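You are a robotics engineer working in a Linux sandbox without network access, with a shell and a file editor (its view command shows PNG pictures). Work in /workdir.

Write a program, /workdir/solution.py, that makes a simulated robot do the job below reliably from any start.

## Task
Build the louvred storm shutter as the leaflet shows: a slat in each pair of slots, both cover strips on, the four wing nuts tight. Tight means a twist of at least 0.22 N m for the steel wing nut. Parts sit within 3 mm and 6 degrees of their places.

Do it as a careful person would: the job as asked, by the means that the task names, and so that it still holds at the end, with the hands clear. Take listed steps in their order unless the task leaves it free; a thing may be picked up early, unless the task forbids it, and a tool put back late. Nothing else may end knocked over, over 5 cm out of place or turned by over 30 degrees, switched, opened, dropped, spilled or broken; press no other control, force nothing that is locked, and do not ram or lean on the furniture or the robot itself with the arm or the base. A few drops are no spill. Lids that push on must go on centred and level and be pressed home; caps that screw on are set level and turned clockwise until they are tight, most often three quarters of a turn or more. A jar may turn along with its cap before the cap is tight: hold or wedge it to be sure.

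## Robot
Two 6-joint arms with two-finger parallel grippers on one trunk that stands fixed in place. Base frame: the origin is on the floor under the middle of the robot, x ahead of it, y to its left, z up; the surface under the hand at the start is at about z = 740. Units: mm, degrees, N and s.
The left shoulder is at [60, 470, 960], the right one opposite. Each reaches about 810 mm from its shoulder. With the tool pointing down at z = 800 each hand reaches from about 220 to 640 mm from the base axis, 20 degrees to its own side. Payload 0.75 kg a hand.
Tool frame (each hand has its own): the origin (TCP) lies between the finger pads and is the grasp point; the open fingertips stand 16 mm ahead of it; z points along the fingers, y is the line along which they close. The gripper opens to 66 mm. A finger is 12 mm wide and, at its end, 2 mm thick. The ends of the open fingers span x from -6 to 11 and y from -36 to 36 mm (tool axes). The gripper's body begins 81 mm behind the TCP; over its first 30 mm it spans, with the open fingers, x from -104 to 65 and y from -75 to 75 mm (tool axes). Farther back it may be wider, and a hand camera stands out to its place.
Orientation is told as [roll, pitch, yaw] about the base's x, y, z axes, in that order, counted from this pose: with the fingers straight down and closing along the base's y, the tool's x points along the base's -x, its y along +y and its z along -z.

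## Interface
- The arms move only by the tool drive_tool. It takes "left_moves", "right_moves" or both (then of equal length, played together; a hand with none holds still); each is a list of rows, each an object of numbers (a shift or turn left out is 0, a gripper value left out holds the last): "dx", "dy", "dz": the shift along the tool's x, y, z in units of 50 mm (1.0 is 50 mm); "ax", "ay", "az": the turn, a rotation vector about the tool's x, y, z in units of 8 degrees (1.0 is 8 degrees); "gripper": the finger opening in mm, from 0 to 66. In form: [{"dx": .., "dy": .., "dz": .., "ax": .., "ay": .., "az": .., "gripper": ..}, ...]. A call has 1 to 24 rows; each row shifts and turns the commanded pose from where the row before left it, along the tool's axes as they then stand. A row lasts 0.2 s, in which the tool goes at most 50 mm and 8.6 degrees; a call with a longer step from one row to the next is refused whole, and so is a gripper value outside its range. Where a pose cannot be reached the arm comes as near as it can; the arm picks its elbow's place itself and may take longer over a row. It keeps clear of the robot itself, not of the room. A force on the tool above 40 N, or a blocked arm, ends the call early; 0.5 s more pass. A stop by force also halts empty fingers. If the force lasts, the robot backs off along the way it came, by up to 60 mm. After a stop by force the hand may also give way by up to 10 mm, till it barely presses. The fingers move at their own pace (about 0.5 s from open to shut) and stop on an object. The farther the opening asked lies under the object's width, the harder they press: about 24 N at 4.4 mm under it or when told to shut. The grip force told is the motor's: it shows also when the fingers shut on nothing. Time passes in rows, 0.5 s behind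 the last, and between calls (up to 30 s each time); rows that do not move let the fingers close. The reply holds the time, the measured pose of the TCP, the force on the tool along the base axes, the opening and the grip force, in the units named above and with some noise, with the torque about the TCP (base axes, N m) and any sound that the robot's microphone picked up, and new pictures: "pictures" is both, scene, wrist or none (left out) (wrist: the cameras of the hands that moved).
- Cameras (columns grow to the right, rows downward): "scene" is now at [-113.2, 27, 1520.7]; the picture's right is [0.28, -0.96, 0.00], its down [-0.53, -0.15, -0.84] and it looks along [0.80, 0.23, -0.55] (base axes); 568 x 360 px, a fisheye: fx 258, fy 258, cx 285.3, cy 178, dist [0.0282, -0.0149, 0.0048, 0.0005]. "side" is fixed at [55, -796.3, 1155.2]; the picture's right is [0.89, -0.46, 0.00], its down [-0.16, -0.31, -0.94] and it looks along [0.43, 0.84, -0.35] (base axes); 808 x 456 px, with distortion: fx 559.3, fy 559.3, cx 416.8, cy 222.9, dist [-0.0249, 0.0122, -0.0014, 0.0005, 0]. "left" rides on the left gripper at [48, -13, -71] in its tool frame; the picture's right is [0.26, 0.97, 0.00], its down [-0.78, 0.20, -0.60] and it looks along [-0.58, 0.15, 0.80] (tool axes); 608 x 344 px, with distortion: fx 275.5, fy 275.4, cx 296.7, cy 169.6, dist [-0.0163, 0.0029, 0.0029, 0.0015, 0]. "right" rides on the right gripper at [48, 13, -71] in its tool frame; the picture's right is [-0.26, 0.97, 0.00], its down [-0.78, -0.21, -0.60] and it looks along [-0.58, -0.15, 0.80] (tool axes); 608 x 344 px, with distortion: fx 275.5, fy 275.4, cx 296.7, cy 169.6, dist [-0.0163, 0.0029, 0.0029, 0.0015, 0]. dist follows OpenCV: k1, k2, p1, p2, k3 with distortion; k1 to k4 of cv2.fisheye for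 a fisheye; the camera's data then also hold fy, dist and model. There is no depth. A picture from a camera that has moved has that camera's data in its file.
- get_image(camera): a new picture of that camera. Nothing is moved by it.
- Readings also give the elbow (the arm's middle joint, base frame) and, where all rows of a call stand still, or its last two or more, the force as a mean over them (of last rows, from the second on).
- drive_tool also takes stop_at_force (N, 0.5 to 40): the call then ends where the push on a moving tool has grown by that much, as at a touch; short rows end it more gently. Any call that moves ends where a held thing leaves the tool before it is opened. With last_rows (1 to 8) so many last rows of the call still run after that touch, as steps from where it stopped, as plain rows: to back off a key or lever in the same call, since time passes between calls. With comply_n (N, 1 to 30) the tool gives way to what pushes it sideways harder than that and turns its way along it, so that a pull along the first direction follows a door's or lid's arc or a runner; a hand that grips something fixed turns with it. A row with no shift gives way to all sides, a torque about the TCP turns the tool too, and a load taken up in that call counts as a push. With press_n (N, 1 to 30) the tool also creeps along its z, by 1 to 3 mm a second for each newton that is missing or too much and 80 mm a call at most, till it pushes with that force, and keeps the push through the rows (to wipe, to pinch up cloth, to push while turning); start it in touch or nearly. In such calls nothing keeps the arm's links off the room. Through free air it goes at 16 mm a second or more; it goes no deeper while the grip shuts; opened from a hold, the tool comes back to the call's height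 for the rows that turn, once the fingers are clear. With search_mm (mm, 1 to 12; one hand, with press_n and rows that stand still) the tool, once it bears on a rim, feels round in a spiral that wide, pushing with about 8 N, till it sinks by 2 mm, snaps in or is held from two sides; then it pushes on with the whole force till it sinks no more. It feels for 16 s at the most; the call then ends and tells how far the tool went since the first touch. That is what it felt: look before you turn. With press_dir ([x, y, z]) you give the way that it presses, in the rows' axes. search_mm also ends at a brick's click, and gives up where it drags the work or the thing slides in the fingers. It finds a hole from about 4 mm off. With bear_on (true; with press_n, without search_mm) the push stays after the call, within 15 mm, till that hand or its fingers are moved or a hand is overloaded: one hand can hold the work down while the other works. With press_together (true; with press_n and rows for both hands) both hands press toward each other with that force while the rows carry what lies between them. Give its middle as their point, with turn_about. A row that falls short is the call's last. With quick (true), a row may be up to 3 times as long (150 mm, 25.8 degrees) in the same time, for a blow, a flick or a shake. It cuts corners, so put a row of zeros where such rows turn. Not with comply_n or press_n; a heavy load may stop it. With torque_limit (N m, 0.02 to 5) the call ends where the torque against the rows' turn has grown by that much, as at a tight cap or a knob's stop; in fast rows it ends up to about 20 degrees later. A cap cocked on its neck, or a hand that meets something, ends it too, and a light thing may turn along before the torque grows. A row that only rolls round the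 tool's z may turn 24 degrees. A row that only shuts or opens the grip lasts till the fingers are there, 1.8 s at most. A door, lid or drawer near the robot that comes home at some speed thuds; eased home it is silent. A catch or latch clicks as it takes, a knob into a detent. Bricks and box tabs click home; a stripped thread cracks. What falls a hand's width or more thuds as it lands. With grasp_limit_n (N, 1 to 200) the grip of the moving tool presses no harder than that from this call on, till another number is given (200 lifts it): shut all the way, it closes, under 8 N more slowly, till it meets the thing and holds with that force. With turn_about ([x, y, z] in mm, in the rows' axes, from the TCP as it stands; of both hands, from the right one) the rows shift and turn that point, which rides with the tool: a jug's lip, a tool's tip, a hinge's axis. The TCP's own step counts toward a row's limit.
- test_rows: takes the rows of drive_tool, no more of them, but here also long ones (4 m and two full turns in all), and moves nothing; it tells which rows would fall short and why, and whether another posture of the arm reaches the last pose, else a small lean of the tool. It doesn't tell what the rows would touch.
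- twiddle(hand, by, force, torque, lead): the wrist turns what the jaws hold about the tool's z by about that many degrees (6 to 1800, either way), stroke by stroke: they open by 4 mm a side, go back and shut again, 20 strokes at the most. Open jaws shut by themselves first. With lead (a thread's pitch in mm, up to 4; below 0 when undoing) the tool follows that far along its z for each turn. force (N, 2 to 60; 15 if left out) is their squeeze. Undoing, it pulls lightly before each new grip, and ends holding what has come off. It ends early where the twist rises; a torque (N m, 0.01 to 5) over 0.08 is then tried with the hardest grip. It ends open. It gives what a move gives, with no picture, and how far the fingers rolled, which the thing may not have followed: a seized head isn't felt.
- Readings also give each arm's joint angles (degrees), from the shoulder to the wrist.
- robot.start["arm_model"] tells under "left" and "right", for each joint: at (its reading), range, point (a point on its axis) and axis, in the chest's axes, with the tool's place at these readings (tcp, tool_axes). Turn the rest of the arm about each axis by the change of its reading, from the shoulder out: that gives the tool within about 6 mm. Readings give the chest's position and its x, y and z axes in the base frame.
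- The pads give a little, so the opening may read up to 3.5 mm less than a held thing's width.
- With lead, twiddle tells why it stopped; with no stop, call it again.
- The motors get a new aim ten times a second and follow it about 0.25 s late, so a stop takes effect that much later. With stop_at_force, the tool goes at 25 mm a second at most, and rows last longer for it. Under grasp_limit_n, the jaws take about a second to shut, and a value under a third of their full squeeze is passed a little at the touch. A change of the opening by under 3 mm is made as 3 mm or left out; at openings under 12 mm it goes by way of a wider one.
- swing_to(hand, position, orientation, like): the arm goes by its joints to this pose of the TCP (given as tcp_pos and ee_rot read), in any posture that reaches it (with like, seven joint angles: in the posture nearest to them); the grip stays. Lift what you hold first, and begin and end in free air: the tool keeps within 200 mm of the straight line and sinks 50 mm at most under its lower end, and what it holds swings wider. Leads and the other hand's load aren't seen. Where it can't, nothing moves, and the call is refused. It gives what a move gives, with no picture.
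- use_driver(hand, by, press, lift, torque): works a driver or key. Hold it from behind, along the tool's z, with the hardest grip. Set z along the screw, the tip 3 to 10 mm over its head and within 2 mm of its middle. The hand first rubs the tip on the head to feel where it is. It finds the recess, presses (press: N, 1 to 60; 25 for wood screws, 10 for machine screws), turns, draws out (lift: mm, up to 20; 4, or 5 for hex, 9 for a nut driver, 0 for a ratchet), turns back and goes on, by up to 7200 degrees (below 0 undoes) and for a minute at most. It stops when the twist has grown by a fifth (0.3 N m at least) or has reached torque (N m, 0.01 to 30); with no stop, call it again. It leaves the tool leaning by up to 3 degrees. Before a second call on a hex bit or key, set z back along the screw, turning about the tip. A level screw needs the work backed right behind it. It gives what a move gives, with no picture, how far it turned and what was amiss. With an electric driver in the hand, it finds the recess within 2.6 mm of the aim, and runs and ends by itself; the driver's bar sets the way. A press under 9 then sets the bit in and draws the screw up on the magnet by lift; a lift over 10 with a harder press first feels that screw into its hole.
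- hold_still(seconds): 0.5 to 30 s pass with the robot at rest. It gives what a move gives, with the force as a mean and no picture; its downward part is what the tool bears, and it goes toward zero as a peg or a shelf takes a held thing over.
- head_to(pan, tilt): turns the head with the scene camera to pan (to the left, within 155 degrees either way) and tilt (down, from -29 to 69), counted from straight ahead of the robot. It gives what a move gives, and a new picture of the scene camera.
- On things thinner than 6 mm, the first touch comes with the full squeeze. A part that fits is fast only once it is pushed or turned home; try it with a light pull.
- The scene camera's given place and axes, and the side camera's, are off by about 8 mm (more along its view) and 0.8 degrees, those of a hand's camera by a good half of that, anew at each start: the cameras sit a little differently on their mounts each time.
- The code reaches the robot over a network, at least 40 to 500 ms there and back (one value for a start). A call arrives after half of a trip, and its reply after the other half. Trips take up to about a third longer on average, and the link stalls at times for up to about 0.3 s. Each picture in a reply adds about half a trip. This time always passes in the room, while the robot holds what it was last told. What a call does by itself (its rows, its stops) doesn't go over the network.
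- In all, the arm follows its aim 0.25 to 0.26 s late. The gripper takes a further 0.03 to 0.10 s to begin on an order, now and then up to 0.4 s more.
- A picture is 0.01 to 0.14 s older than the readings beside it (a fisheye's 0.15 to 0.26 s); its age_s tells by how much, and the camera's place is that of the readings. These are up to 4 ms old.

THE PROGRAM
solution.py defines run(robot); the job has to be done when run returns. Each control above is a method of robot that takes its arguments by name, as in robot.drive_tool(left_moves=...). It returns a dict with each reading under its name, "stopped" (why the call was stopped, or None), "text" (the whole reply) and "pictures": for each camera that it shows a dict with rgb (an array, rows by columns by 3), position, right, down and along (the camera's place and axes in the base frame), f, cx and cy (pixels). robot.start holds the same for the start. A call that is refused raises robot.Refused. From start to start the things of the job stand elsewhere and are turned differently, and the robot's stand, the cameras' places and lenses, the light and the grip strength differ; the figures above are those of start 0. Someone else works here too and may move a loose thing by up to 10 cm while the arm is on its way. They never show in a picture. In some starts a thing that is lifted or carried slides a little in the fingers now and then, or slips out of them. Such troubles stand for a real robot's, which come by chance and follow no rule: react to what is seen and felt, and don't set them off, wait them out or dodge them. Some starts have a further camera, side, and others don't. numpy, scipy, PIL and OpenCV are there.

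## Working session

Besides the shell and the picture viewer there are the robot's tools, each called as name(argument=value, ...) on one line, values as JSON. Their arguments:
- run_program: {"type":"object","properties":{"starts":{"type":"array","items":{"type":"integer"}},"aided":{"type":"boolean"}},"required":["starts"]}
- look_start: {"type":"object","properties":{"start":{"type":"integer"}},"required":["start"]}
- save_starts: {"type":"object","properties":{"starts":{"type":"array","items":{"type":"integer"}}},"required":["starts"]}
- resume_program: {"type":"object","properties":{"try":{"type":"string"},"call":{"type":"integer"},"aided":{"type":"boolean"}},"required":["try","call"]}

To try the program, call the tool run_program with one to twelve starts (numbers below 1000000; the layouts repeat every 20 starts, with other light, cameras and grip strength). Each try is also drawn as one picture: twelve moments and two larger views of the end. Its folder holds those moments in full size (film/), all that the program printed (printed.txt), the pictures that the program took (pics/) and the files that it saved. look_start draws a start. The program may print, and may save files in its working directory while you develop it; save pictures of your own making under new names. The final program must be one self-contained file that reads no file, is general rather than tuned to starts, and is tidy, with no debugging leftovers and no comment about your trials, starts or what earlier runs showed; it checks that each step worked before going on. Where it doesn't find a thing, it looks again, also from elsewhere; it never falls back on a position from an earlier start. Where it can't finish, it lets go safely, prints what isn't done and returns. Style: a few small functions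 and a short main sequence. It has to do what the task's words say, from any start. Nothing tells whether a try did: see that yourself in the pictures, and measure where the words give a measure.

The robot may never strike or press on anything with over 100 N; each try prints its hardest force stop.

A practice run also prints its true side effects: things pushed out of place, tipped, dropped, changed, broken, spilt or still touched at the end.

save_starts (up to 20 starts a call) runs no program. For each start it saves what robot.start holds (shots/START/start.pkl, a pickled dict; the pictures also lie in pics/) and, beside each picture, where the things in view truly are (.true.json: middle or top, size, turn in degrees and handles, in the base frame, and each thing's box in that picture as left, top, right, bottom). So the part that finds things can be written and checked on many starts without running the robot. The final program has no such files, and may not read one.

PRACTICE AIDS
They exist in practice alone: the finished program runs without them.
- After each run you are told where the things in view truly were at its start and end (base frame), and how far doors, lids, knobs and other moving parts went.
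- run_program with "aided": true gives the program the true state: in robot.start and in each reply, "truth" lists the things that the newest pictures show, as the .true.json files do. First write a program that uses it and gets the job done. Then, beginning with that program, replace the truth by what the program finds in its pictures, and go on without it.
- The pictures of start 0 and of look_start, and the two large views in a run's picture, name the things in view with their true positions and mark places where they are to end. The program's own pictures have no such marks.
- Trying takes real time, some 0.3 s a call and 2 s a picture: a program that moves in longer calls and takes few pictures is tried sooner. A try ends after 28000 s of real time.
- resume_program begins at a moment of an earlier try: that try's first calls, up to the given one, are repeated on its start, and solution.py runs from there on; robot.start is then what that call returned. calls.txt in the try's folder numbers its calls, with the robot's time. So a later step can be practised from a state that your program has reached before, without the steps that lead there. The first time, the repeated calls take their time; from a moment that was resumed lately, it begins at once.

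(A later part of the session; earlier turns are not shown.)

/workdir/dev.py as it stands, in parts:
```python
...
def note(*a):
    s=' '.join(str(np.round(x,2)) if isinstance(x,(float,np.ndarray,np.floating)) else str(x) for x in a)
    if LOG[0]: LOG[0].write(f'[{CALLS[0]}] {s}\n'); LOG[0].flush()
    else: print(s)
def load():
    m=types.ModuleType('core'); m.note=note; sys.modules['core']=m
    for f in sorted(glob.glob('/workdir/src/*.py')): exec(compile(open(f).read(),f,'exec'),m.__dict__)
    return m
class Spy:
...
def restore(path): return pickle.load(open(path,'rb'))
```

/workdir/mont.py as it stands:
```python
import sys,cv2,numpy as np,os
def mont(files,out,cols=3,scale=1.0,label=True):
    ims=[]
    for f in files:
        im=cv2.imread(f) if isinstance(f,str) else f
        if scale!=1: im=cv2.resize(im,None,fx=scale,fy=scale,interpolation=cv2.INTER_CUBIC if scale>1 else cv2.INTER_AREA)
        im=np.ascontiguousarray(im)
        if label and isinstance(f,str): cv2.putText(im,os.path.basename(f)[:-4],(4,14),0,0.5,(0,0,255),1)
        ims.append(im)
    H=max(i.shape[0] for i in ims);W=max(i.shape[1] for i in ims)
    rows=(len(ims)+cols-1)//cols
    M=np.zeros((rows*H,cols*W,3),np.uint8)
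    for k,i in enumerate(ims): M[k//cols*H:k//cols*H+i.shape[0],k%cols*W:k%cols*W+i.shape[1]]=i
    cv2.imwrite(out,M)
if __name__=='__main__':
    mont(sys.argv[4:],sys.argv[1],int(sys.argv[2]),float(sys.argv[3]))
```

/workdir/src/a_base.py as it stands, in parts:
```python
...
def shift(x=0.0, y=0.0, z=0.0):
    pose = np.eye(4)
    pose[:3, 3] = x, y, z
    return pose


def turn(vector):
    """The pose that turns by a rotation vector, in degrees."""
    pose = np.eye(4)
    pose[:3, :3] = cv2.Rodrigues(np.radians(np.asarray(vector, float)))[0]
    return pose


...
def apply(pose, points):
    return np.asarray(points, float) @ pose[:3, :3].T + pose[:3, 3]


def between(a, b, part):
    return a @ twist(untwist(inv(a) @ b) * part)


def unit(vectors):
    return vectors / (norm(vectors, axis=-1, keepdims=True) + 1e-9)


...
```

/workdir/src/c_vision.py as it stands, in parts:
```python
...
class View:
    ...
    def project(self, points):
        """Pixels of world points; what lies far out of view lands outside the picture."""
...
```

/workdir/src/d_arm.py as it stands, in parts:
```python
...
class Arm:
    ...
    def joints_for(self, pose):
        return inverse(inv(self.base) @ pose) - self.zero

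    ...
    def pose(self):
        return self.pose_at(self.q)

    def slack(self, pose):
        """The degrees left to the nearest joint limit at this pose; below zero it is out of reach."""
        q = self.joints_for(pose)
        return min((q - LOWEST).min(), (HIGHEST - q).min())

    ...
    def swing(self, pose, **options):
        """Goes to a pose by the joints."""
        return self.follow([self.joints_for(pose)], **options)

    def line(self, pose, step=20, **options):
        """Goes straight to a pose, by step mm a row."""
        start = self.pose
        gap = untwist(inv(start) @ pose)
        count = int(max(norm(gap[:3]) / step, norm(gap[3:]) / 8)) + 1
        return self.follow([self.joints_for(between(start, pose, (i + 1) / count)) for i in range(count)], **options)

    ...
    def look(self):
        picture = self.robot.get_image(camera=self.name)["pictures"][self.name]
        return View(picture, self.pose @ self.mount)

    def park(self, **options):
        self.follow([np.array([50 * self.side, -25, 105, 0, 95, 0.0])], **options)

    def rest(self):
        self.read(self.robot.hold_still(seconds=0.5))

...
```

```bash
cd /workdir; export OMP_NUM_THREADS=1 OPENBLAS_NUM_THREADS=1; cat ls_starts.py | head -30; python ls_starts.py | cut -c1-260
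```

```text
import pickle, json, glob, numpy as np, cv2
for i in range(20):
    s=pickle.load(open(f'shots/{i}/start.pkl','rb'))
    th={}
    for f in glob.glob(f'shots/{i}/pics/*.true.json'):
        for t in json.load(open(f))['things']:
            th[(t['name'],tuple(t['centre']))]=t
    print('---',i,list(s['pictures']),s['left_tcp_pos'],s['right_tcp_pos'],s['head pan, tilt'],s['chest position'])
    sl=[t for t in th.values() if 'louvre' in t['name']]
    print('  slats',len(sl),sl[0]['size'],sl[0]['yaw'],sl[0]['foot_top_z'])
    for t in th.values():
        if 'louvre' not in t['name']: print('  ',t['name'],t['centre'],t['size'],t['yaw'],t['tilt'])
--- 0 ['scene', 'right', 'left', 'side'] [359.9, 359.0, 1032.8] [350.6, -9.5, 961.8] [16.1, 33.4] [-0.1, -0.0, 960.0]
  slats 8 [7.0, 198.0, 48.0] -60.0 [748.0, 796.0]
   yellow cover strip [480.0, -153.0, 746.0] [368.0, 36.0, 12.0] -4.0 0
   yellow cover strip [485.0, -220.0, 746.0] [368.0, 36.0, 12.0] 0.0 0
   steel wing nut [555.0, -291.0, 750.0] [38.0, 18.0, 20.0] -10.0 0
   steel wing nut [505.0, -411.0, 750.0] [38.0, 18.0, 20.0] 129.0 0
   steel wing nut [320.0, -339.0, 750.0] [38.0, 18.0, 20.0] 15.0 0
   steel wing nut [314.0, -274.0, 750.0] [38.0, 18.0, 20.0] 142.0 0
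   teal shutter frame [490.0, 100.0, 772.0] [368.0, 252.0, 64.0] -90.0 0
   wooden slat holder [493.0, 440.0, 751.0] [224.0, 150.0, 22.0] -60.0 0
--- 1 ['scene', 'right', 'left', 'side'] [361.2, 347.0, 1051.1] [349.1, -36.7, 1006.8] [28.6, 61.5] [-0.0, -0.2, 960.0]
  slats 8 [7.0, 198.0, 48.0] -58.0 [748.0, 796.0]
   yellow cover strip [447.0, -149.0, 746.0] [368.0, 36.0, 12.0] 1.0 0
   yellow cover strip [502.0, -238.0, 746.0] [368.0, 36.0, 12.0] 0.0 0
   steel wing nut [452.0, -303.0, 750.0] [38.0, 18.0, 20.0] -101.0 0
   steel wing nut [283.0, -219.0, 750.0] [38.0, 18.0, 20.0] 73.0 0
   steel wing nut [592.0, -311.0, 750.0] [38.0, 18.0, 20.0] -173.0 0
   steel wing nut [239.0, -243.0, 750.0] [38.0, 18.0, 20.0] 99.0 0
   teal shutter frame [440.0, 100.0, 772.0] [368.0, 252.0, 64.0] -90.0 0
   wooden slat holder [493.0, 483.0, 751.0] [224.0, 150.0, 22.0] -58.0 0
--- 2 ['scene', 'right', 'left', 'side'] [383.6, 164.0, 963.7] [259.4, -128.4, 1093.5] [-16.1, 64.6] [0.1, -0.2, 959.9]
  slats 8 [7.0, 198.0, 48.0] -101.0 [748.0, 796.0]
   yellow cover strip [535.0, -300.0, 746.0] [368.0, 36.0, 12.0] 0.0 0
   yellow cover strip [514.0, -362.0, 746.0] [368.0, 36.0, 12.0] 2.0 0
   steel wing nut [621.0, -447.0, 750.0] [38.0, 18.0, 20.0] 29.0 0
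   steel wing nut [483.0, -260.0, 750.0] [38.0, 18.0, 20.0] -178.0 0
   steel wing nut [508.0, -580.0, 750.0] [38.0, 18.0, 20.0] 113.0 0
   steel wing nut [553.0, -462.0, 750.0] [38.0, 18.0, 20.0] -67.0 0
   wooden slat holder [490.0, 314.0, 751.0] [224.0, 150.0, 22.0] -101.0 0
   teal shutter frame [540.0, -50.0, 772.0] [368.0, 252.0, 64.0] -90.0 0
--- 3 ['scene', 'right', 'left', 'side'] [342.2, 240.4, 1068.9] [342.9, -79.6, 963.2] [5.3, 33.7] [0.2, -0.1, 959.9]
  slats 8 [7.0, 198.0, 48.0] -98.0 [748.0, 796.0]
   yellow cover strip [419.0, -199.0, 746.0] [368.0, 36.0, 12.0] 4.0 0
   yellow cover strip [433.0, -278.0, 746.0] [368.0, 36.0, 12.0] 2.0 0
   steel wing nut [309.0, -433.0, 750.0] [38.0, 18.0, 20.0] 30.0 0
   steel wing nut [425.0, -369.0, 750.0] [38.0, 18.0, 20.0] 56.0 0
   steel wing nut [560.0, -363.0, 750.0] [38.0, 18.0, 20.0] -101.0 0
   steel wing nut [333.0, -371.0, 750.0] [38.0, 18.0, 20.0] 129.0 0
   teal shutter frame [440.0, 50.0, 772.0] [368.0, 252.0, 64.0] -90.0 0
   wooden slat holder [385.0, 411.0, 751.0] [224.0, 150.0, 22.0] -98.0 0
--- 4 ['scene', 'right', 'left', 'side'] [335.2, 250.0, 1053.3] [285.6, -37.5, 1035.4] [11.0, 53.0] [-0.1, 0.0, 960.1]
  slats 8 [7.0, 198.0, 48.0] -80.0 [748.0, 796.0]
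   yellow cover strip [393.0, -199.0, 746.0] [368.0, 36.0, 12.0] -5.0 0
   yellow cover strip [474.0, -282.0, 746.0] [368.0, 36.0, 12.0] 3.0 0
   steel wing nut [509.0, -443.0, 750.0] [38.0, 18.0, 20.0] -49.0 0
   steel wing nut [475.0, -368.0, 750.0] [38.0, 18.0, 20.0] 113.0 0
   steel wing nut [227.0, -375.0, 750.0] [38.0, 18.0, 20.0] -100.0 0
   steel wing nut [223.0, -282.0, 750.0] [38.0, 18.0, 20.0] -170.0 0
   teal shutter frame [390.0, 50.0, 772.0] [368.0, 252.0, 64.0] -90.0 0
   wooden slat holder [381.0, 413.0, 751.0] [224.0, 150.0, 22.0] -80.0 0
--- 5 ['scene', 'right', 'left', 'side'] [331.0, 124.5, 1027.4] [326.0, -134.4, 1005.0] [-14.7, 42.5] [0.2, -0.1, 960.1]
  slats 8 [7.0, 198.0, 48.0] -57.0 [748.0, 796.0]
   yellow cover strip [432.0, -304.0, 746.0] [368.0, 36.0, 12.0] -2.0 0
   yellow cover strip [430.0, -364.0, 746.0] [368.0, 36.0, 12.0] 1.0 0
   steel wing nut [471.0, -546.0, 750.0] [38.0, 18.0, 20.0] -161.0 0
   steel wing nut [643.0, -537.0, 750.0] [38.0, 18.0, 20.0] 0.0 0
   steel wing nut [384.0, -468.0, 750.0] [38.0, 18.0, 20.0] 32.0 0
   steel wing nut [297.0, -440.0, 750.0] [38.0, 18.0, 20.0] -106.0 0
   teal shutter frame [440.0, -50.0, 772.0] [368.0, 252.0, 64.0] -90.0 0
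   wooden slat holder [491.0, 290.0, 751.0] [224.0, 150.0, 22.0] -57.0 0
--- 6 ['scene', 'right', 'left', 'side'] [385.9, 219.8, 1012.4] [270.1, -102.0, 1073.4] [-24.1, 35.6] [0.1, -0.2, 960.1]
  slats 8 [7.0, 198.0, 48.0] -105.0 [748.0, 796.0]
   yellow cover strip [611.0, -352.0, 746.0] [368.0, 36.0, 12.0] -2.0 0
   yellow cover strip [496.0, -417.0, 746.0] [368.0, 36.0, 12.0] -2.0 0
   steel wing nut [505.0, -615.0, 750.0] [38.0, 18.0, 20.0] -119.0 0
   steel wing nut [596.0, -594.0, 750.0] [38.0, 18.0, 20.0] -130.0 0
   steel wing nut [314.0, -195.0, 750.0] [38.0, 18.0, 20.0] -140.0 0
   steel wing nut [750.0, -461.0, 750.0] [38.0, 18.0, 20.0] -81.0 0
   wooden slat holder [553.0, 276.0, 751.0] [224.0, 150.0, 22.0] -105.0 0
   teal shutter frame [490.0, -100.0, 772.0] [368.0, 252.0, 64.0] -90.0 0
--- 7 ['scene', 'right', 'left', 'side'] [345.8, 67.4, 963.1] [353.7, -222.1, 1042.6] [-29.2, 64.8] [0.2, 0.0, 960.0]
  slats 8 [7.0, 198.0, 48.0] -87.0 [748.0, 796.0]
   yellow cover strip [440.0, -364.0, 746.0] [368.0, 36.0, 12.0] 0.0 0
   yellow cover strip [515.0, -461.0, 746.0] [368.0, 36.0, 12.0] 3.0 0
   steel wing nut [330.0, -555.0, 750.0] [38.0, 18.0, 20.0] -17.0 0
   steel wing nut [397.0, -574.0, 750.0] [38.0, 18.0, 20.0] 180.0 0
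   steel wing nut [502.0, -557.0, 750.0] [38.0, 18.0, 20.0] 144.0 0
   steel wing nut [615.0, -552.0, 750.0] [38.0, 18.0, 20.0] -14.0 0
   teal shutter frame [440.0, -100.0, 772.0] [368.0, 252.0, 64.0] -90.0 0
   wooden slat holder [500.0, 236.0, 751.0] [224.0, 150.0, 22.0] -87.0 0
--- 8 ['scene', 'right', 'left', 'side'] [393.6, 239.8, 1004.4] [337.5, -102.3, 1029.0] [1.7, 68.8] [-0.1, 0.1, 960.1]
  slats 8 [7.0, 198.0, 48.0] -64.0 [748.0, 796.0]
   yellow cover strip [559.0, -438.0, 746.0] [368.0, 36.0, 12.0] 4.0 0
   yellow cover strip [450.0, -371.0, 746.0] [368.0, 36.0, 12.0] 1.0 0
   steel wing nut [415.0, -293.0, 750.0] [38.0, 18.0, 20.0] -159.0 0
   steel wing nut [298.0, -540.0, 750.0] [38.0, 18.0, 20.0] 62.0 0
   steel wing nut [288.0, -463.0, 750.0] [38.0, 18.0, 20.0] 111.0 0
   steel wing nut [410.0, -544.0, 750.0] [38.0, 18.0, 20.0] 46.0 0
   wooden slat holder [406.0, 315.0, 751.0] [224.0, 150.0, 22.0] -64.0 0
   teal shutter frame [440.0, -50.0, 772.0] [368.0, 252.0, 64.0] -90.0 0
--- 9 ['scene', 'right', 'left', 'side'] [357.7, 381.6, 1017.9] [287.2, -15.9, 1035.8] [23.3, 64.5] [0.0, 0.1, 960.0]
  slats 8 [7.0, 198.0, 48.0] -90.0 [748.0, 796.0]
   yellow cover strip [504.0, -155.0, 746.0] [368.0, 36.0, 12.0] -3.0 0
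   yellow cover strip [501.0, -221.0, 746.0] [368.0, 36.0, 12.0] 0.0 0
   steel wing nut [592.0, -378.0, 750.0] [38.0, 18.0, 20.0] 121.0 0
   steel wing nut [432.0, -272.0, 750.0] [38.0, 18.0, 20.0] 7.0 0
   steel wing nut [508.0, -280.0, 750.0] [38.0, 18.0, 20.0] -124.0 0
   steel wing nut [397.0, -322.0, 750.0] [38.0, 18.0, 20.0] 39.0 0
   wooden slat holder [415.0, 464.0, 751.0] [224.0, 150.0, 22.0] -90.0 0
   teal shutter frame [490.0, 100.0, 772.0] [368.0, 252.0, 64.0] -90.0 0
--- 10 ['scene', 'right', 'left', 'side'] [462.1, 378.1, 1003.6] [345.1, -68.5, 996.2] [-10.0, 39.7] [-0.1, -0.1, 960.0]
  slats 8 [7.0, 198.0, 48.0] -53.0 [748.0, 796.0]
   yellow cover strip [485.0, -199.0, 746.0] [368.0, 36.0, 12.0] -2.0 0
   yellow cover strip [524.0, -264.0, 746.0] [368.0, 36.0, 12.0] -1.0 0
   steel wing nut [658.0, -382.0, 750.0] [38.0, 18.0, 20.0] -87.0 0
   steel wing nut [476.0, -382.0, 750.0] [38.0, 18.0, 20.0] 65.0 0
   steel wing nut [356.0, -448.0, 750.0] [38.0, 18.0, 20.0] -49.0 0
   steel wing nut [433.0, -456.0, 750.0] [38.0, 18.0, 20.0] -126.0 0
   wooden slat holder [475.0, 396.0, 751.0] [224.0, 150.0, 22.0] -53.0 0
   teal shutter frame [490.0, 50.0, 772.0] [368.0, 252.0, 64.0] -90.0 0
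--- 11 ['scene', 'right', 'left', 'side'] [331.8, 121.0, 992.8] [333.5, -115.1, 1030.9] [-19.1, 68.8] [-0.0, 0.0, 959.9]
  slats 8 [7.0, 198.0, 48.0] -80.0 [748.0, 796.0]
   yellow cover strip [485.0, -300.0, 746.0] [368.0, 36.0, 12.0] 0.0 0
   yellow cover strip [614.0, -363.0, 746.0] [368.0, 36.0, 12.0] 3.0 0
   steel wing nut [468.0, -578.0, 750.0] [38.0, 18.0, 20.0] -152.0 0
   steel wing nut [523.0, -504.0, 750.0] [38.0, 18.0, 20.0] 73.0 0
   steel wing nut [389.0, -436.0, 750.0] [38.0, 18.0, 20.0] 31.0 0
   teal shutter frame [490.0, -50.0, 772.0] [368.0, 252.0, 64.0] -90.0 0
   wooden slat holder [394.0, 312.0, 751.0] [224.0, 150.0, 22.0] -80.0 0
--- 12 ['scene', 'right', 'left', 'side'] [337.9, 245.8, 1025.6] [340.0, -92.8, 1016.1] [4.0, 57.5] [0.0, -0.1, 960.1]
  slats 8 [7.0, 198.0, 48.0] -69.0 [748.0, 796.0]
   yellow cover strip [441.0, -261.0, 746.0] [368.0, 36.0, 12.0] -2.0 0
   yellow cover strip [460.0, -338.0, 746.0] [368.0, 36.0, 12.0] 0.0 0
   steel wing nut [450.0, -413.0, 750.0] [38.0, 18.0, 20.0] -172.0 0
   steel wing nut [364.0, -489.0, 750.0] [38.0, 18.0, 20.0] 137.0 0
   steel wing nut [703.0, -303.0, 750.0] [38.0, 18.0, 20.0] 25.0 0
   steel wing nut [365.0, -400.0, 750.0] [38.0, 18.0, 20.0] 57.0 0
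   teal shutter frame [440.0, 0.0, 772.0] [368.0, 252.0, 64.0] -90.0 0
   wooden slat holder [489.0, 355.0, 751.0] [224.0, 150.0, 22.0] -69.0 0
--- 13 ['scene', 'right', 'left', 'side'] [351.8, 226.0, 1033.3] [325.9, -137.3, 1049.0] [2.4, 33.8] [0.1, -0.0, 959.8]
  slats 8 [7.0, 198.0, 48.0] -84.0 [748.0, 796.0]
   yellow cover strip [418.0, -298.0, 746.0] [368.0, 36.0, 12.0] 2.0 0
   yellow cover strip [473.0, -384.0, 746.0] [368.0, 36.0, 12.0] 6.0 0
   steel wing nut [591.0, -473.0, 750.0] [38.0, 18.0, 20.0] 139.0 0
   steel wing nut [244.0, -96.0, 750.0] [38.0, 18.0, 20.0] -76.0 0
   steel wing nut [251.0, -398.0, 750.0] [38.0, 18.0, 20.0] -26.0 0
   steel wing nut [599.0, -163.0, 750.0] [38.0, 18.0, 20.0] -113.0 0
   wooden slat holder [365.0, 311.0, 751.0] [224.0, 150.0, 22.0] -84.0 0
   teal shutter frame [440.0, -50.0, 772.0] [368.0, 252.0, 64.0] -90.0 0
--- 14 ['scene', 'right', 'left', 'side'] [400.3, 374.6, 1009.3] [350.6, -18.0, 961.4] [19.9, 61.0] [-0.1, -0.1, 960.0]
  slats 8 [7.0, 198.0, 48.0] -113.0 [748.0, 796.0]
   yellow cover strip [541.0, -210.0, 746.0] [368.0, 36.0, 12.0] 1.0 0
   yellow cover strip [485.0, -270.0, 746.0] [368.0, 36.0, 12.0] 0.0 0
   steel wing nut [432.0, -363.0, 750.0] [38.0, 18.0, 20.0] 169.0 0
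   steel wing nut [424.0, -439.0, 750.0] [38.0, 18.0, 20.0] 64.0 0
   steel wing nut [528.0, -320.0, 750.0] [38.0, 18.0, 20.0] -169.0 0
   steel wing nut [765.0, -312.0, 750.0] [38.0, 18.0, 20.0] -132.0 0
   teal shutter frame [490.0, 50.0, 772.0] [368.0, 252.0, 64.0] -90.0 0
   wooden slat holder [455.0, 431.0, 751.0] [224.0, 150.0, 22.0] -113.0 0
--- 15 ['scene', 'right', 'left', 'side'] [374.9, 183.5, 1005.3] [314.9, -162.0, 1039.6] [-15.6, 47.4] [0.1, -0.1, 960.2]
  slats 8 [7.0, 198.0, 48.0] -101.0 [748.0, 796.0]
   yellow cover strip [449.0, -304.0, 746.0] [368.0, 36.0, 12.0] -2.0 0
   yellow cover strip [422.0, -377.0, 746.0] [368.0, 36.0, 12.0] 3.0 0
   steel wing nut [284.0, -484.0, 750.0] [38.0, 18.0, 20.0] -103.0 0
   steel wing nut [609.0, -464.0, 750.0] [38.0, 18.0, 20.0] 148.0 0
   steel wing nut [461.0, -567.0, 750.0] [38.0, 18.0, 20.0] -16.0 0
   steel wing nut [561.0, -174.0, 750.0] [38.0, 18.0, 20.0] -94.0 0
   wooden slat holder [306.0, 325.0, 751.0] [224.0, 150.0, 22.0] -101.0 0
   teal shutter frame [390.0, -50.0, 772.0] [368.0, 252.0, 64.0] -90.0 0
--- 16 ['scene', 'right', 'left', 'side'] [327.3, 133.6, 1009.2] [277.6, -78.1, 1054.0] [-20.7, 52.1] [0.1, -0.2, 960.1]
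  slats 8 [7.0, 198.0, 48.0] -78.0 [748.0, 796.0]
   yellow cover strip [487.0, -305.0, 746.0] [368.0, 36.0, 12.0] 4.0 0
   yellow cover strip [385.0, -370.0, 746.0] [368.0, 36.0, 12.0] 0.0 0
   steel wing nut [631.0, -451.0, 750.0] [38.0, 18.0, 20.0] 168.0 0
   steel wing nut [370.0, -457.0, 750.0] [38.0, 18.0, 20.0] -32.0 0
   steel wing nut [251.0, -312.0, 750.0] [38.0, 18.0, 20.0] -105.0 0
   steel wing nut [260.0, -472.0, 750.0] [38.0, 18.0, 20.0] -155.0 0
   teal shutter frame [390.0, -50.0, 772.0] [368.0, 252.0, 64.0] -90.0 0
   wooden slat holder [444.0, 293.0, 751.0] [224.0, 150.0, 22.0] -78.0 0
--- 17 ['scene', 'right', 'left', 'side'] [361.7, 426.0, 1058.7] [350.4, -25.0, 961.7] [-6.7, 53.4] [-0.0, 0.0, 960.2]
  slats 8 [7.0, 198.0, 48.0] -123.0 [748.0, 796.0]
   yellow cover strip [382.0, -166.0, 746.0] [368.0, 36.0, 12.0] 1.0 0
   yellow cover strip [371.0, -238.0, 746.0] [368.0, 36.0, 12.0] -1.0 0
   steel wing nut [614.0, -229.0, 750.0] [38.0, 18.0, 20.0] -19.0 0
   steel wing nut [579.0, -411.0, 750.0] [38.0, 18.0, 20.0] 155.0 0
   steel wing nut [596.0, -296.0, 750.0] [38.0, 18.0, 20.0] -27.0 0
   steel wing nut [271.0, -379.0, 750.0] [38.0, 18.0, 20.0] 12.0 0
   teal shutter frame [390.0, 100.0, 772.0] [368.0, 252.0, 64.0] -90.0 0
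   wooden slat holder [400.0, 479.0, 751.0] [224.0, 150.0, 22.0] -123.0 0
--- 18 ['scene', 'right', 'left', 'side'] [340.4, 95.5, 1012.2] [321.3, -146.5, 1043.3] [-15.3, 45.6] [-0.1, 0.1, 960.2]
  slats 8 [7.0, 198.0, 48.0] -95.0 [748.0, 796.0]
   yellow cover strip [366.0, -285.0, 746.0] [368.0, 36.0, 12.0] 0.0 0
   yellow cover strip [409.0, -518.0, 746.0] [368.0, 36.0, 12.0] 0.0 0
   steel wing nut [381.0, -342.0, 750.0] [38.0, 18.0, 20.0] 112.0 0
   steel wing nut [648.0, -335.0, 750.0] [38.0, 18.0, 20.0] 103.0 0
   steel wing nut [296.0, -445.0, 750.0] [38.0, 18.0, 20.0] 162.0 0
   steel wing nut [637.0, -254.0, 750.0] [38.0, 18.0, 20.0] -164.0 0
   teal shutter frame [390.0, -50.0, 772.0] [368.0, 252.0, 64.0] -90.0 0
   wooden slat holder [321.0, 277.0, 751.0] [224.0, 150.0, 22.0] -95.0 0
--- 19 ['scene', 'right', 'left', 'side'] [358.1, 215.9, 1017.1] [340.6, -90.6, 1026.5] [-2.6, 49.7] [0.3, 0.1, 959.9]
  slats 8 [7.0, 198.0, 48.0] -60.0 [748.0, 796.0]
   yellow cover strip [426.0, -405.0, 746.0] [368.0, 36.0, 12.0] 88.0 0
   yellow cover strip [703.0, -288.0, 746.0] [368.0, 36.0, 12.0] -172.0 0
   steel wing nut [598.0, -372.0, 750.0] [38.0, 18.0, 20.0] -88.0 0
   steel wing nut [363.0, -446.0, 750.0] [38.0, 18.0, 20.0] 107.0 0
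   steel wing nut [515.0, -369.0, 750.0] [38.0, 18.0, 20.0] 144.0 0
   steel wing nut [651.0, -446.0, 750.0] [38.0, 18.0, 20.0] -28.0 0
   teal shutter frame [540.0, 50.0, 772.0] [368.0, 252.0, 64.0] -90.0 0
   wooden slat holder [523.0, 433.0, 751.0] [224.0, 150.0, 22.0] -60.0 0
```

```bash
cd /workdir; export OMP_NUM_THREADS=1 OPENBLAS_NUM_THREADS=1; python -c "
from mont import mont
import glob
f=[glob.glob(f'shots/{i}/pics/*scene.png')[0] for i in range(20)]
import cv2
mont([cv2.imread(x)[120:360,100:520] for x in f],'v/a.png',4,1)
"
```

```text
(no output)
```

View /workdir/v/a.png

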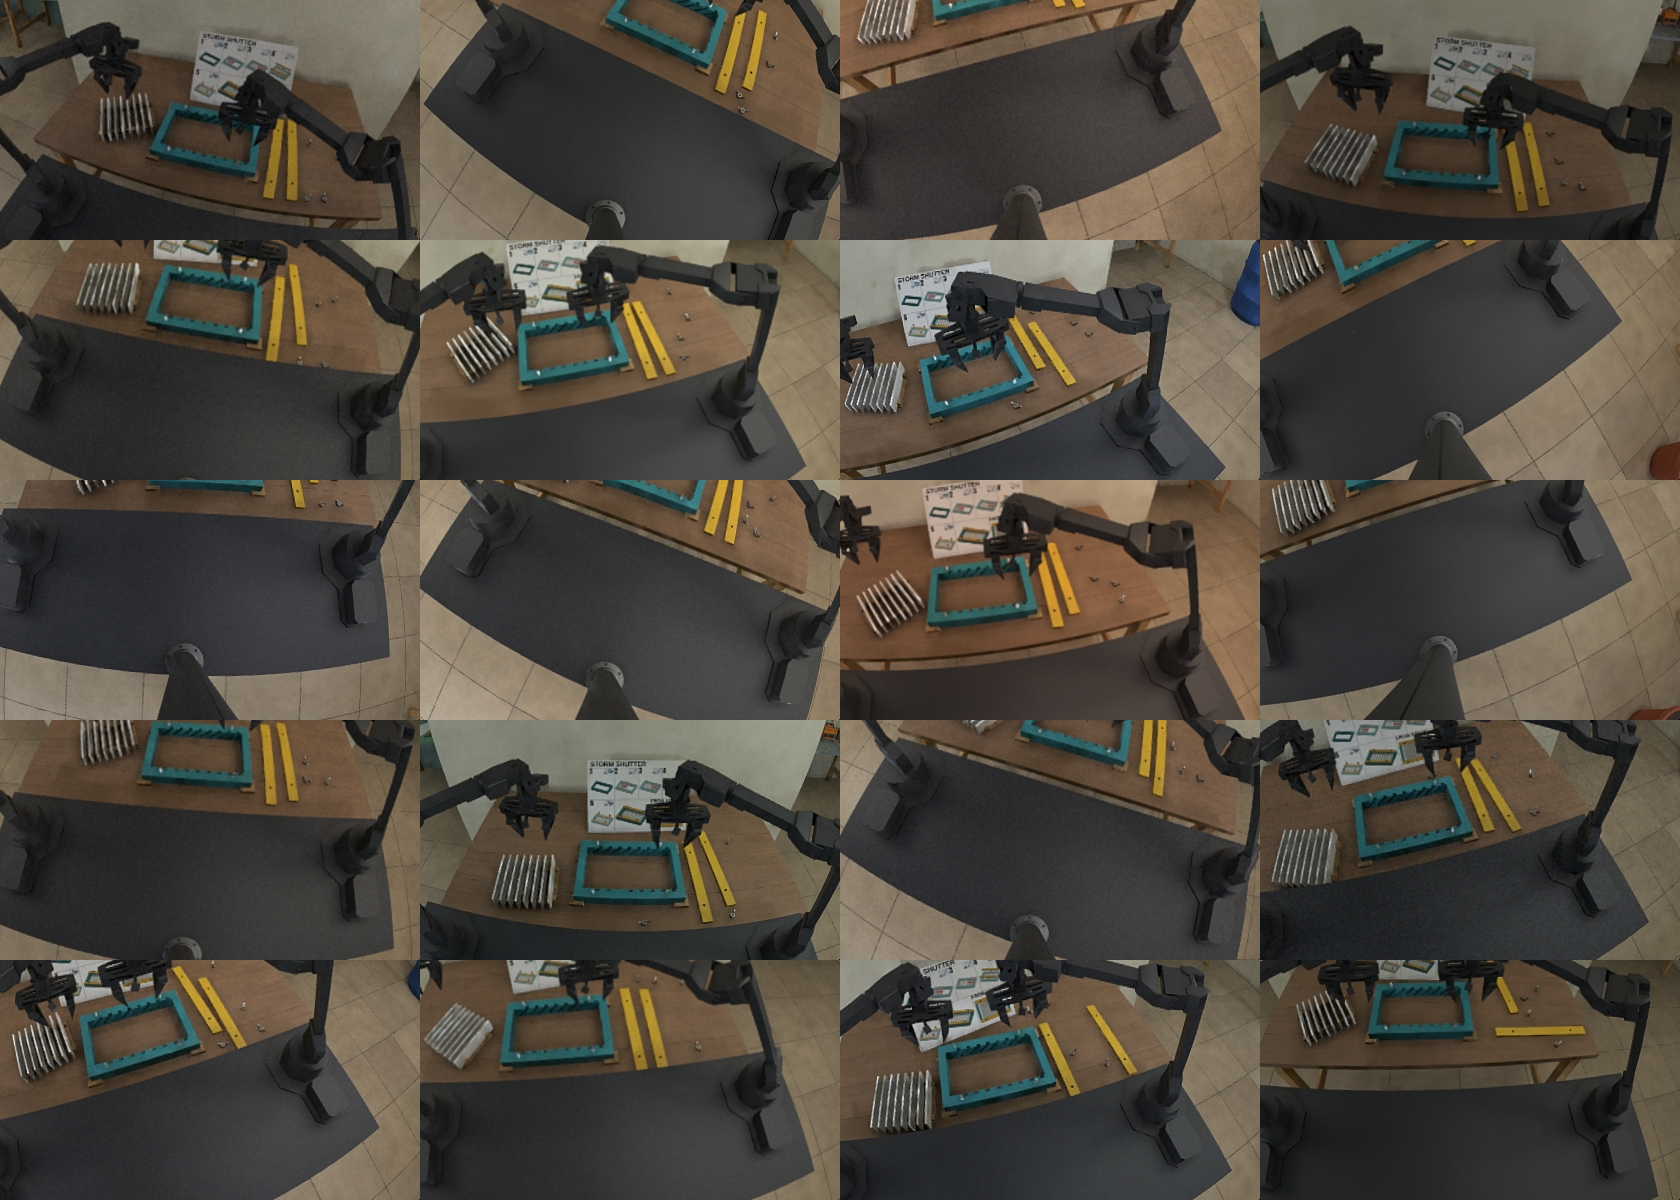

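```bash
cd /workdir; cat > solution.py <<'EOF'
import sys,pickle; sys.path.insert(0,'/workdir')
import dev; from dev import note
c=dev.load(); from core import *
def aim(arm,target,way,dist,roll=0):
    z=unit(np.array(way,float)); best=None
    for r in range(0,360,15):
        x=unit(np.cross([0.1,0.13,1.0] if abs(z[2])<.9 else X,z)); C=np.eye(4); C[:3,:3]=np.c_[x,np.cross(z,x),z]; C[:3,3]=target-z*dist
        T=C@turn(r*Z)@inv(arm.mount)
        low=apply(T,[(0,36,16),(0,-36,16),(66,25,-66),(66,-25,-66),(-110,0,-92),(0,76,-72),(0,-76,-72)])[:,2].min()
        s=min(arm.slack(T),25)+min(low,90)/3-abs(arm.joints_for(T)[3])/10
        if arm.slack(T)>0 and low>70 and (best is None or s>best[0]): best=(s,T)
    return best and best[1]
def run(robot):
    n,(F,L,R)=dev.restore('/workdir/runs/007_start4/calib.pkl')
    robot=dev.Spy(robot,n); L.robot=R.robot=robot
    H=shift(-9,363,0)@turn(-80*Z); shots=[]
    def shot(arm,T):
        if T is None: note('none'); return
        arm.swing(between(arm.pose,T,.5)@shift(z=-50)); arm.swing(T); arm.rest(); shots.append(arm.look())
    for p,w,d in(((0,0,40),(0,0,-1),240),((0,0,40),(0,.6,-1),220),((0,0,40),(-.6,0,-1),220),((0,0,40),(.6,.2,-1),220),((60,-90,40),(0,.8,-1),170),((60,-90,40),(-.8,.4,-1),170),((-60,-90,40),(0,0,-1),170),((90,0,40),(-1,0,-1),170)):
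        shot(L,aim(L,apply(H,p),H[:3,:3]@w,d))
    shot(L,aim(L,np.array([250,50,100.]),(1,-.3,-.4),380))
    L.park()
    for p,w,d in(((3,-249,12),(0,0,-1),260),((-110,-240,12),(0,0,-1),170),((120,-260,12),(.3,0,-1),170),((3,-249,12),(0,.7,-1),230),((3,-249,12),(.7,0,-1),230),((-126,-184,10),(.5,.5,-1),170)):
        shot(R,aim(R,np.array(p,float),w,d))
    pickle.dump(shots,open('shots.pkl','wb'))
EOF
```

```text
(no output)
```

resume_program(try="007_start4", call=103)

```text
start 4: the program ran to its end; ended at 220 s after 57 calls; force stops 0; side effects: none; picture: runs/010_start4/film.png
truly, at the start (base frame, mm): white louvre slat middle [364.0, 506.0, 772.0], turned -80.0 degrees; white louvre slat middle [368.0, 479.0, 772.0], turned -80.0 degrees; white louvre slat middle [373.0, 452.0, 772.0], turned -80.0 degrees; white louvre slat middle [378.0, 426.0, 772.0], turned -80.0 degrees; white louvre slat middle [383.0, 399.0, 772.0], turned -80.0 degrees; white louvre slat middle [388.0, 373.0, 772.0], turned -80.0 degrees; white louvre slat middle [393.0, 346.0, 772.0], turned -80.0 degrees; white louvre slat middle [397.0, 320.0, 772.0], turned -80.0 degrees; yellow cover strip middle [393.0, -199.0, 746.0], turned -5.0 degrees; yellow cover strip middle [474.0, -282.0, 746.0], turned 3.0 degrees; steel wing nut middle [509.0, -443.0, 750.0], turned -49.0 degrees; steel wing nut middle [475.0, -368.0, 750.0], turned 113.0 degrees; steel wing nut middle [227.0, -375.0, 750.0], turned -100.0 degrees; steel wing nut middle [223.0, -282.0, 750.0], turned -170.0 degrees; teal shutter frame middle [390.0, 50.0, 772.0], turned -90.0 degrees; wooden slat holder middle [381.0, 413.0, 751.0], turned -80.0 degrees
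truly, at the end (base frame, mm): white louvre slat middle [364.0, 506.0, 772.0], turned -80.0 degrees; white louvre slat middle [368.0, 479.0, 772.0], turned -80.0 degrees; white louvre slat middle [373.0, 452.0, 772.0], turned -80.0 degrees; white louvre slat middle [378.0, 426.0, 772.0], turned -80.0 degrees; white louvre slat middle [383.0, 399.0, 772.0], turned -80.0 degrees; white louvre slat middle [388.0, 373.0, 772.0], turned -80.0 degrees; white louvre slat middle [393.0, 346.0, 772.0], turned -80.0 degrees; white louvre slat middle [397.0, 320.0, 772.0], turned -80.0 degrees; yellow cover strip middle [393.0, -199.0, 746.0], turned -5.0 degrees; yellow cover strip middle [474.0, -282.0, 746.0], turned 3.0 degrees; steel wing nut middle [509.0, -443.0, 750.0], turned -49.0 degrees; steel wing nut middle [475.0, -368.0, 750.0], turned 113.0 degrees; steel wing nut middle [227.0, -375.0, 750.0], turned -100.0 degrees; teal shutter frame middle [390.0, 50.0, 772.0], turned -90.0 degrees
```

```bash
cd /workdir; export OMP_NUM_THREADS=1 OPENBLAS_NUM_THREADS=1; cat runs/010_start4/log.txt; python -c "
from mont import mont
import glob
f=sorted(glob.glob('runs/010_start4/pics/*.png'))
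print(len(f))
mont(f,'v/a.png',3,1)
"
```

```text
[160] none
14
```

View /workdir/v/a.png

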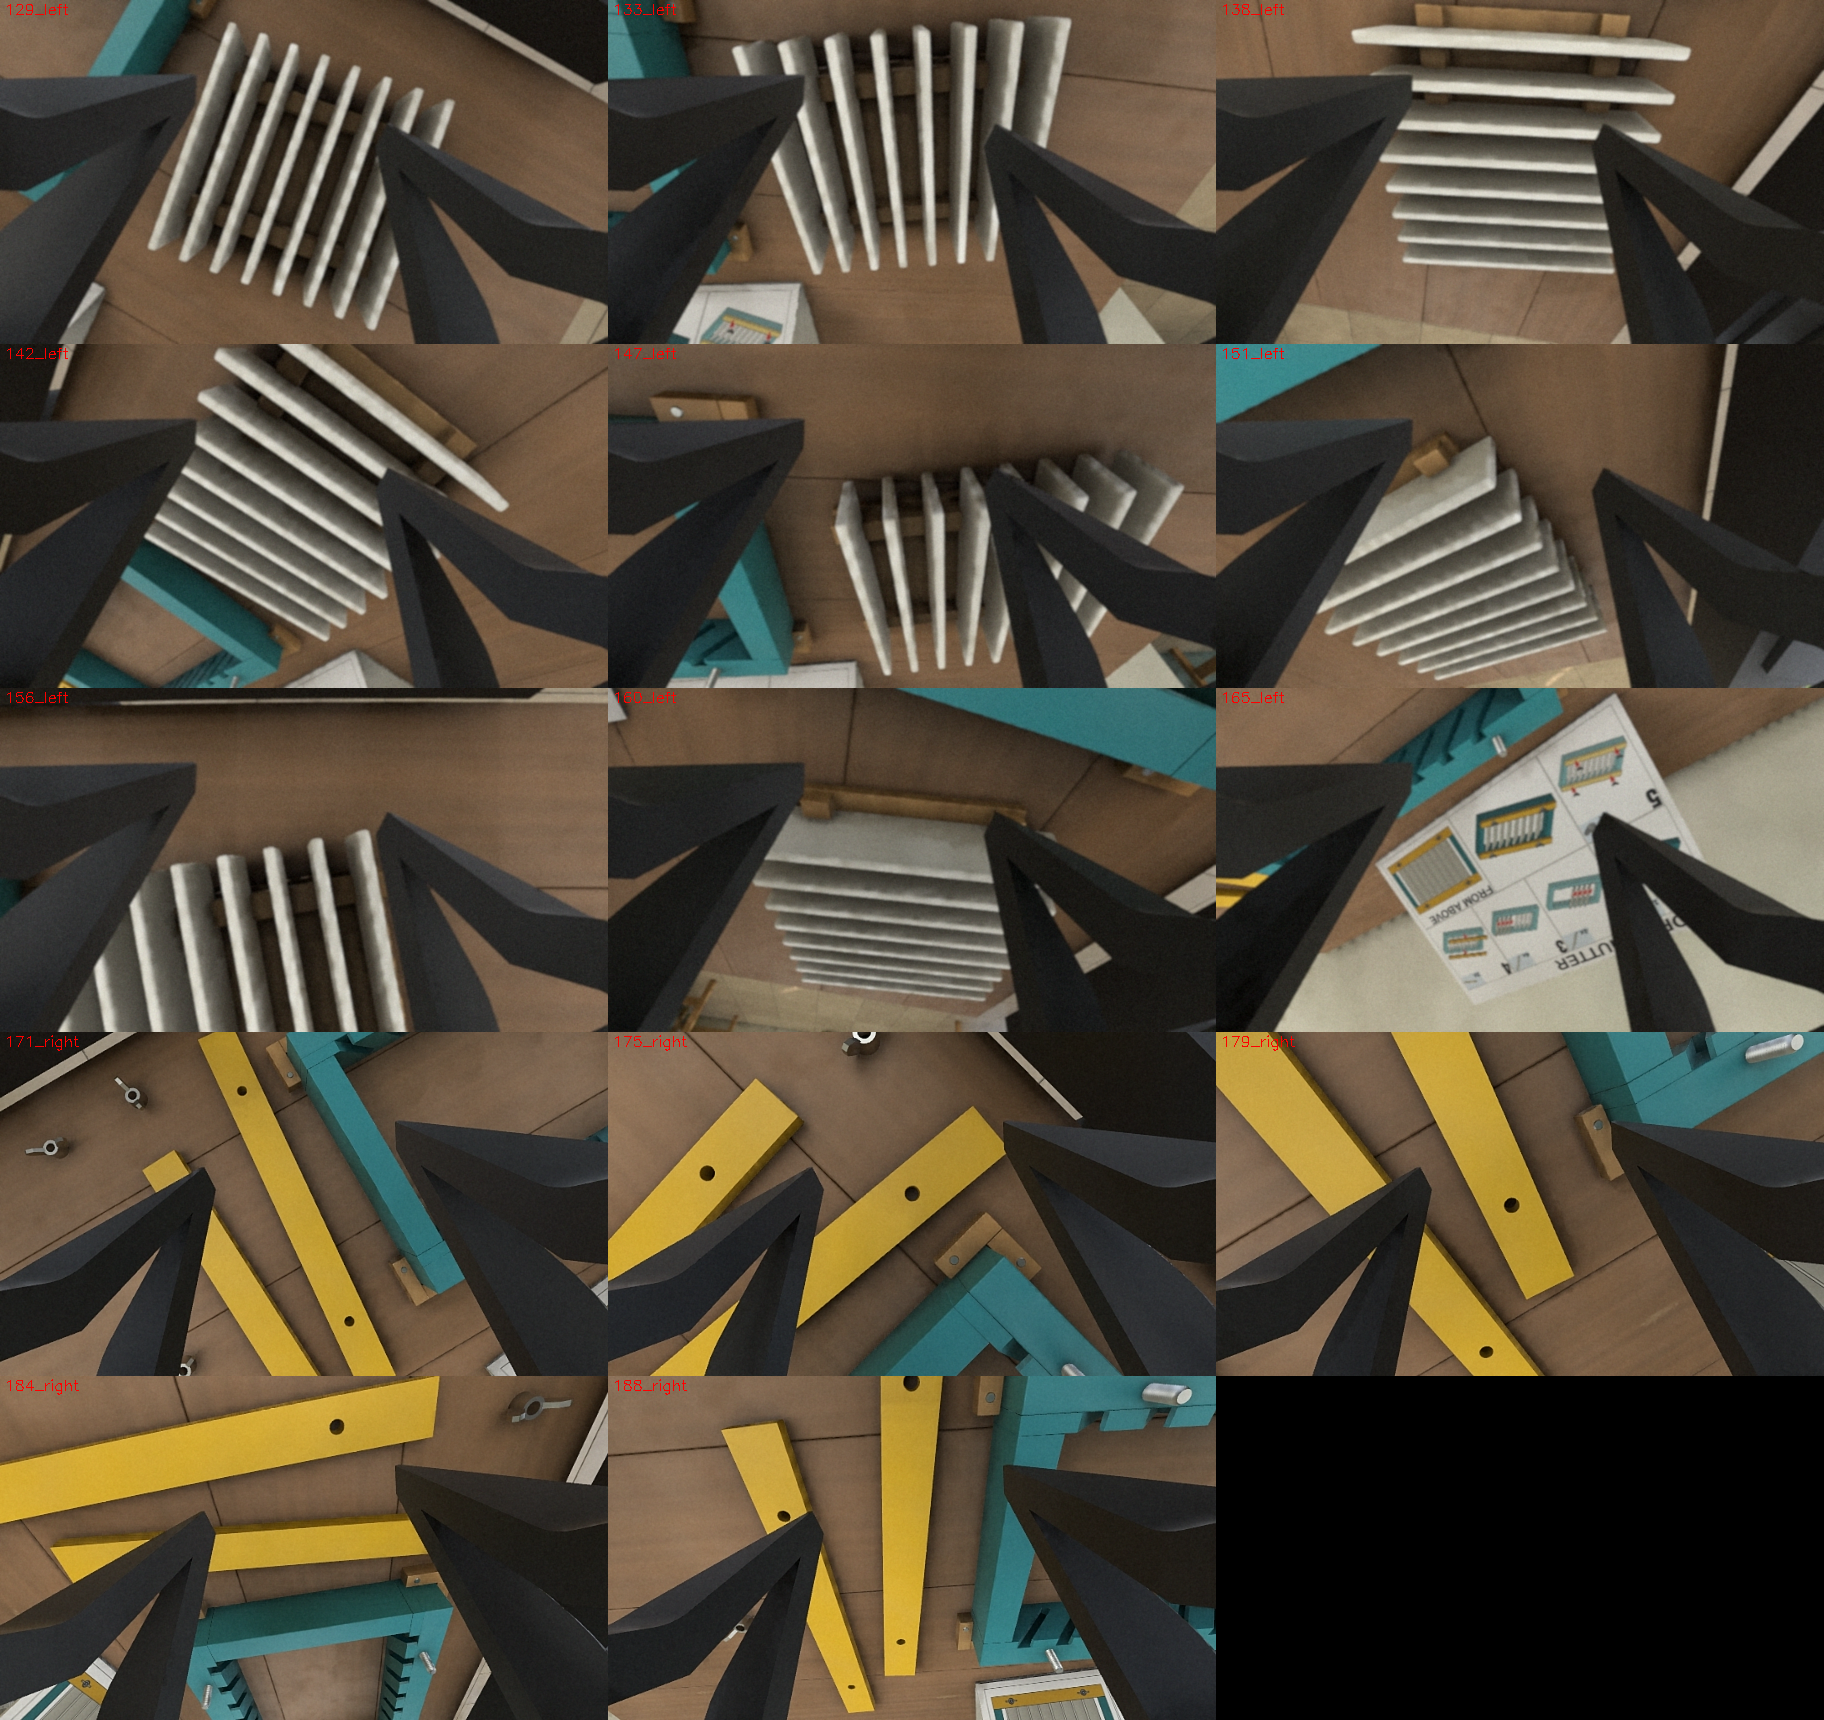

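```bash
cd /workdir; export OMP_NUM_THREADS=1 OPENBLAS_NUM_THREADS=1; cat > t11.py <<'EOF'
import dev,pickle; c=dev.load(); from core import *
from mont import mont
def ortho(v,P,lo,hi,s=10,marks=()):
    # plane z=0 of P ; image x right, y up
    xs=np.arange(lo[0],hi[0],1/s); ys=np.arange(hi[1],lo[1],-1/s); x,y=np.meshgrid(xs,ys)
    px=v.project(apply(P,np.stack([x,y,0*x],-1)))
    im=cv2.remap(v.lens['rgb'],px[...,0].astype('f'),px[...,1].astype('f'),cv2.INTER_CUBIC)[...,::-1].copy()
    im=(255*(im/255.)**.7).astype(np.uint8)
    for a in range(int(np.ceil(lo[0]/5))*5,int(hi[0]),5):
        X0=int((a-lo[0])*s); cv2.line(im,(X0,0),(X0,6),(0,0,255)); cv2.putText(im,str(a),(X0-8,16),0,.35,(0,0,255))
        for b in range(int(np.ceil(lo[1]/5))*5,int(hi[1]),5): cv2.circle(im,(X0,int((hi[1]-b)*s)),1,(0,255,0),-1)
    for b in range(int(np.ceil(lo[1]/5))*5,int(hi[1]),5):
        Y0=int((hi[1]-b)*s); cv2.putText(im,str(b),(2,Y0+3),0,.35,(0,0,255))
    return im
if __name__=='__main__':
    sh,_=pickle.load(open('runs/008_start4/shots.pkl','rb'))
    N=shift(85,-418,0)@turn(-67*Z)
    ims=[]
    for v in sh[:6]: print(apply(inv(N),v.pose[:3,3]))
    for i in(0,3,4): ims.append(ortho(sh[i],N@shift(z=12),(-25,-15),(25,15),11))
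    for i in(0,3,4): ims.append(ortho(sh[i],N@shift(z=20),(-25,-15),(25,15),11))
    for i in(1,2,5): ims.append(ortho(sh[i],N@turn(90*X)@shift(z=1.7*np.sign(-apply(inv(N),sh[i].pose[:3,3])[1])),(-25,-5),(25,25),11))
    mont(ims,'v/a.png',3)
EOF
python t11.py
```

```text
[-57.43  11.23 111.49]
[-37.99 -44.06 103.31]
[ 19.53 -56.71 104.24]
[-10.01 -22.13 131.86]
[-24.06  12.1  126.7 ]
[-44.2   12.09  86.93]
```

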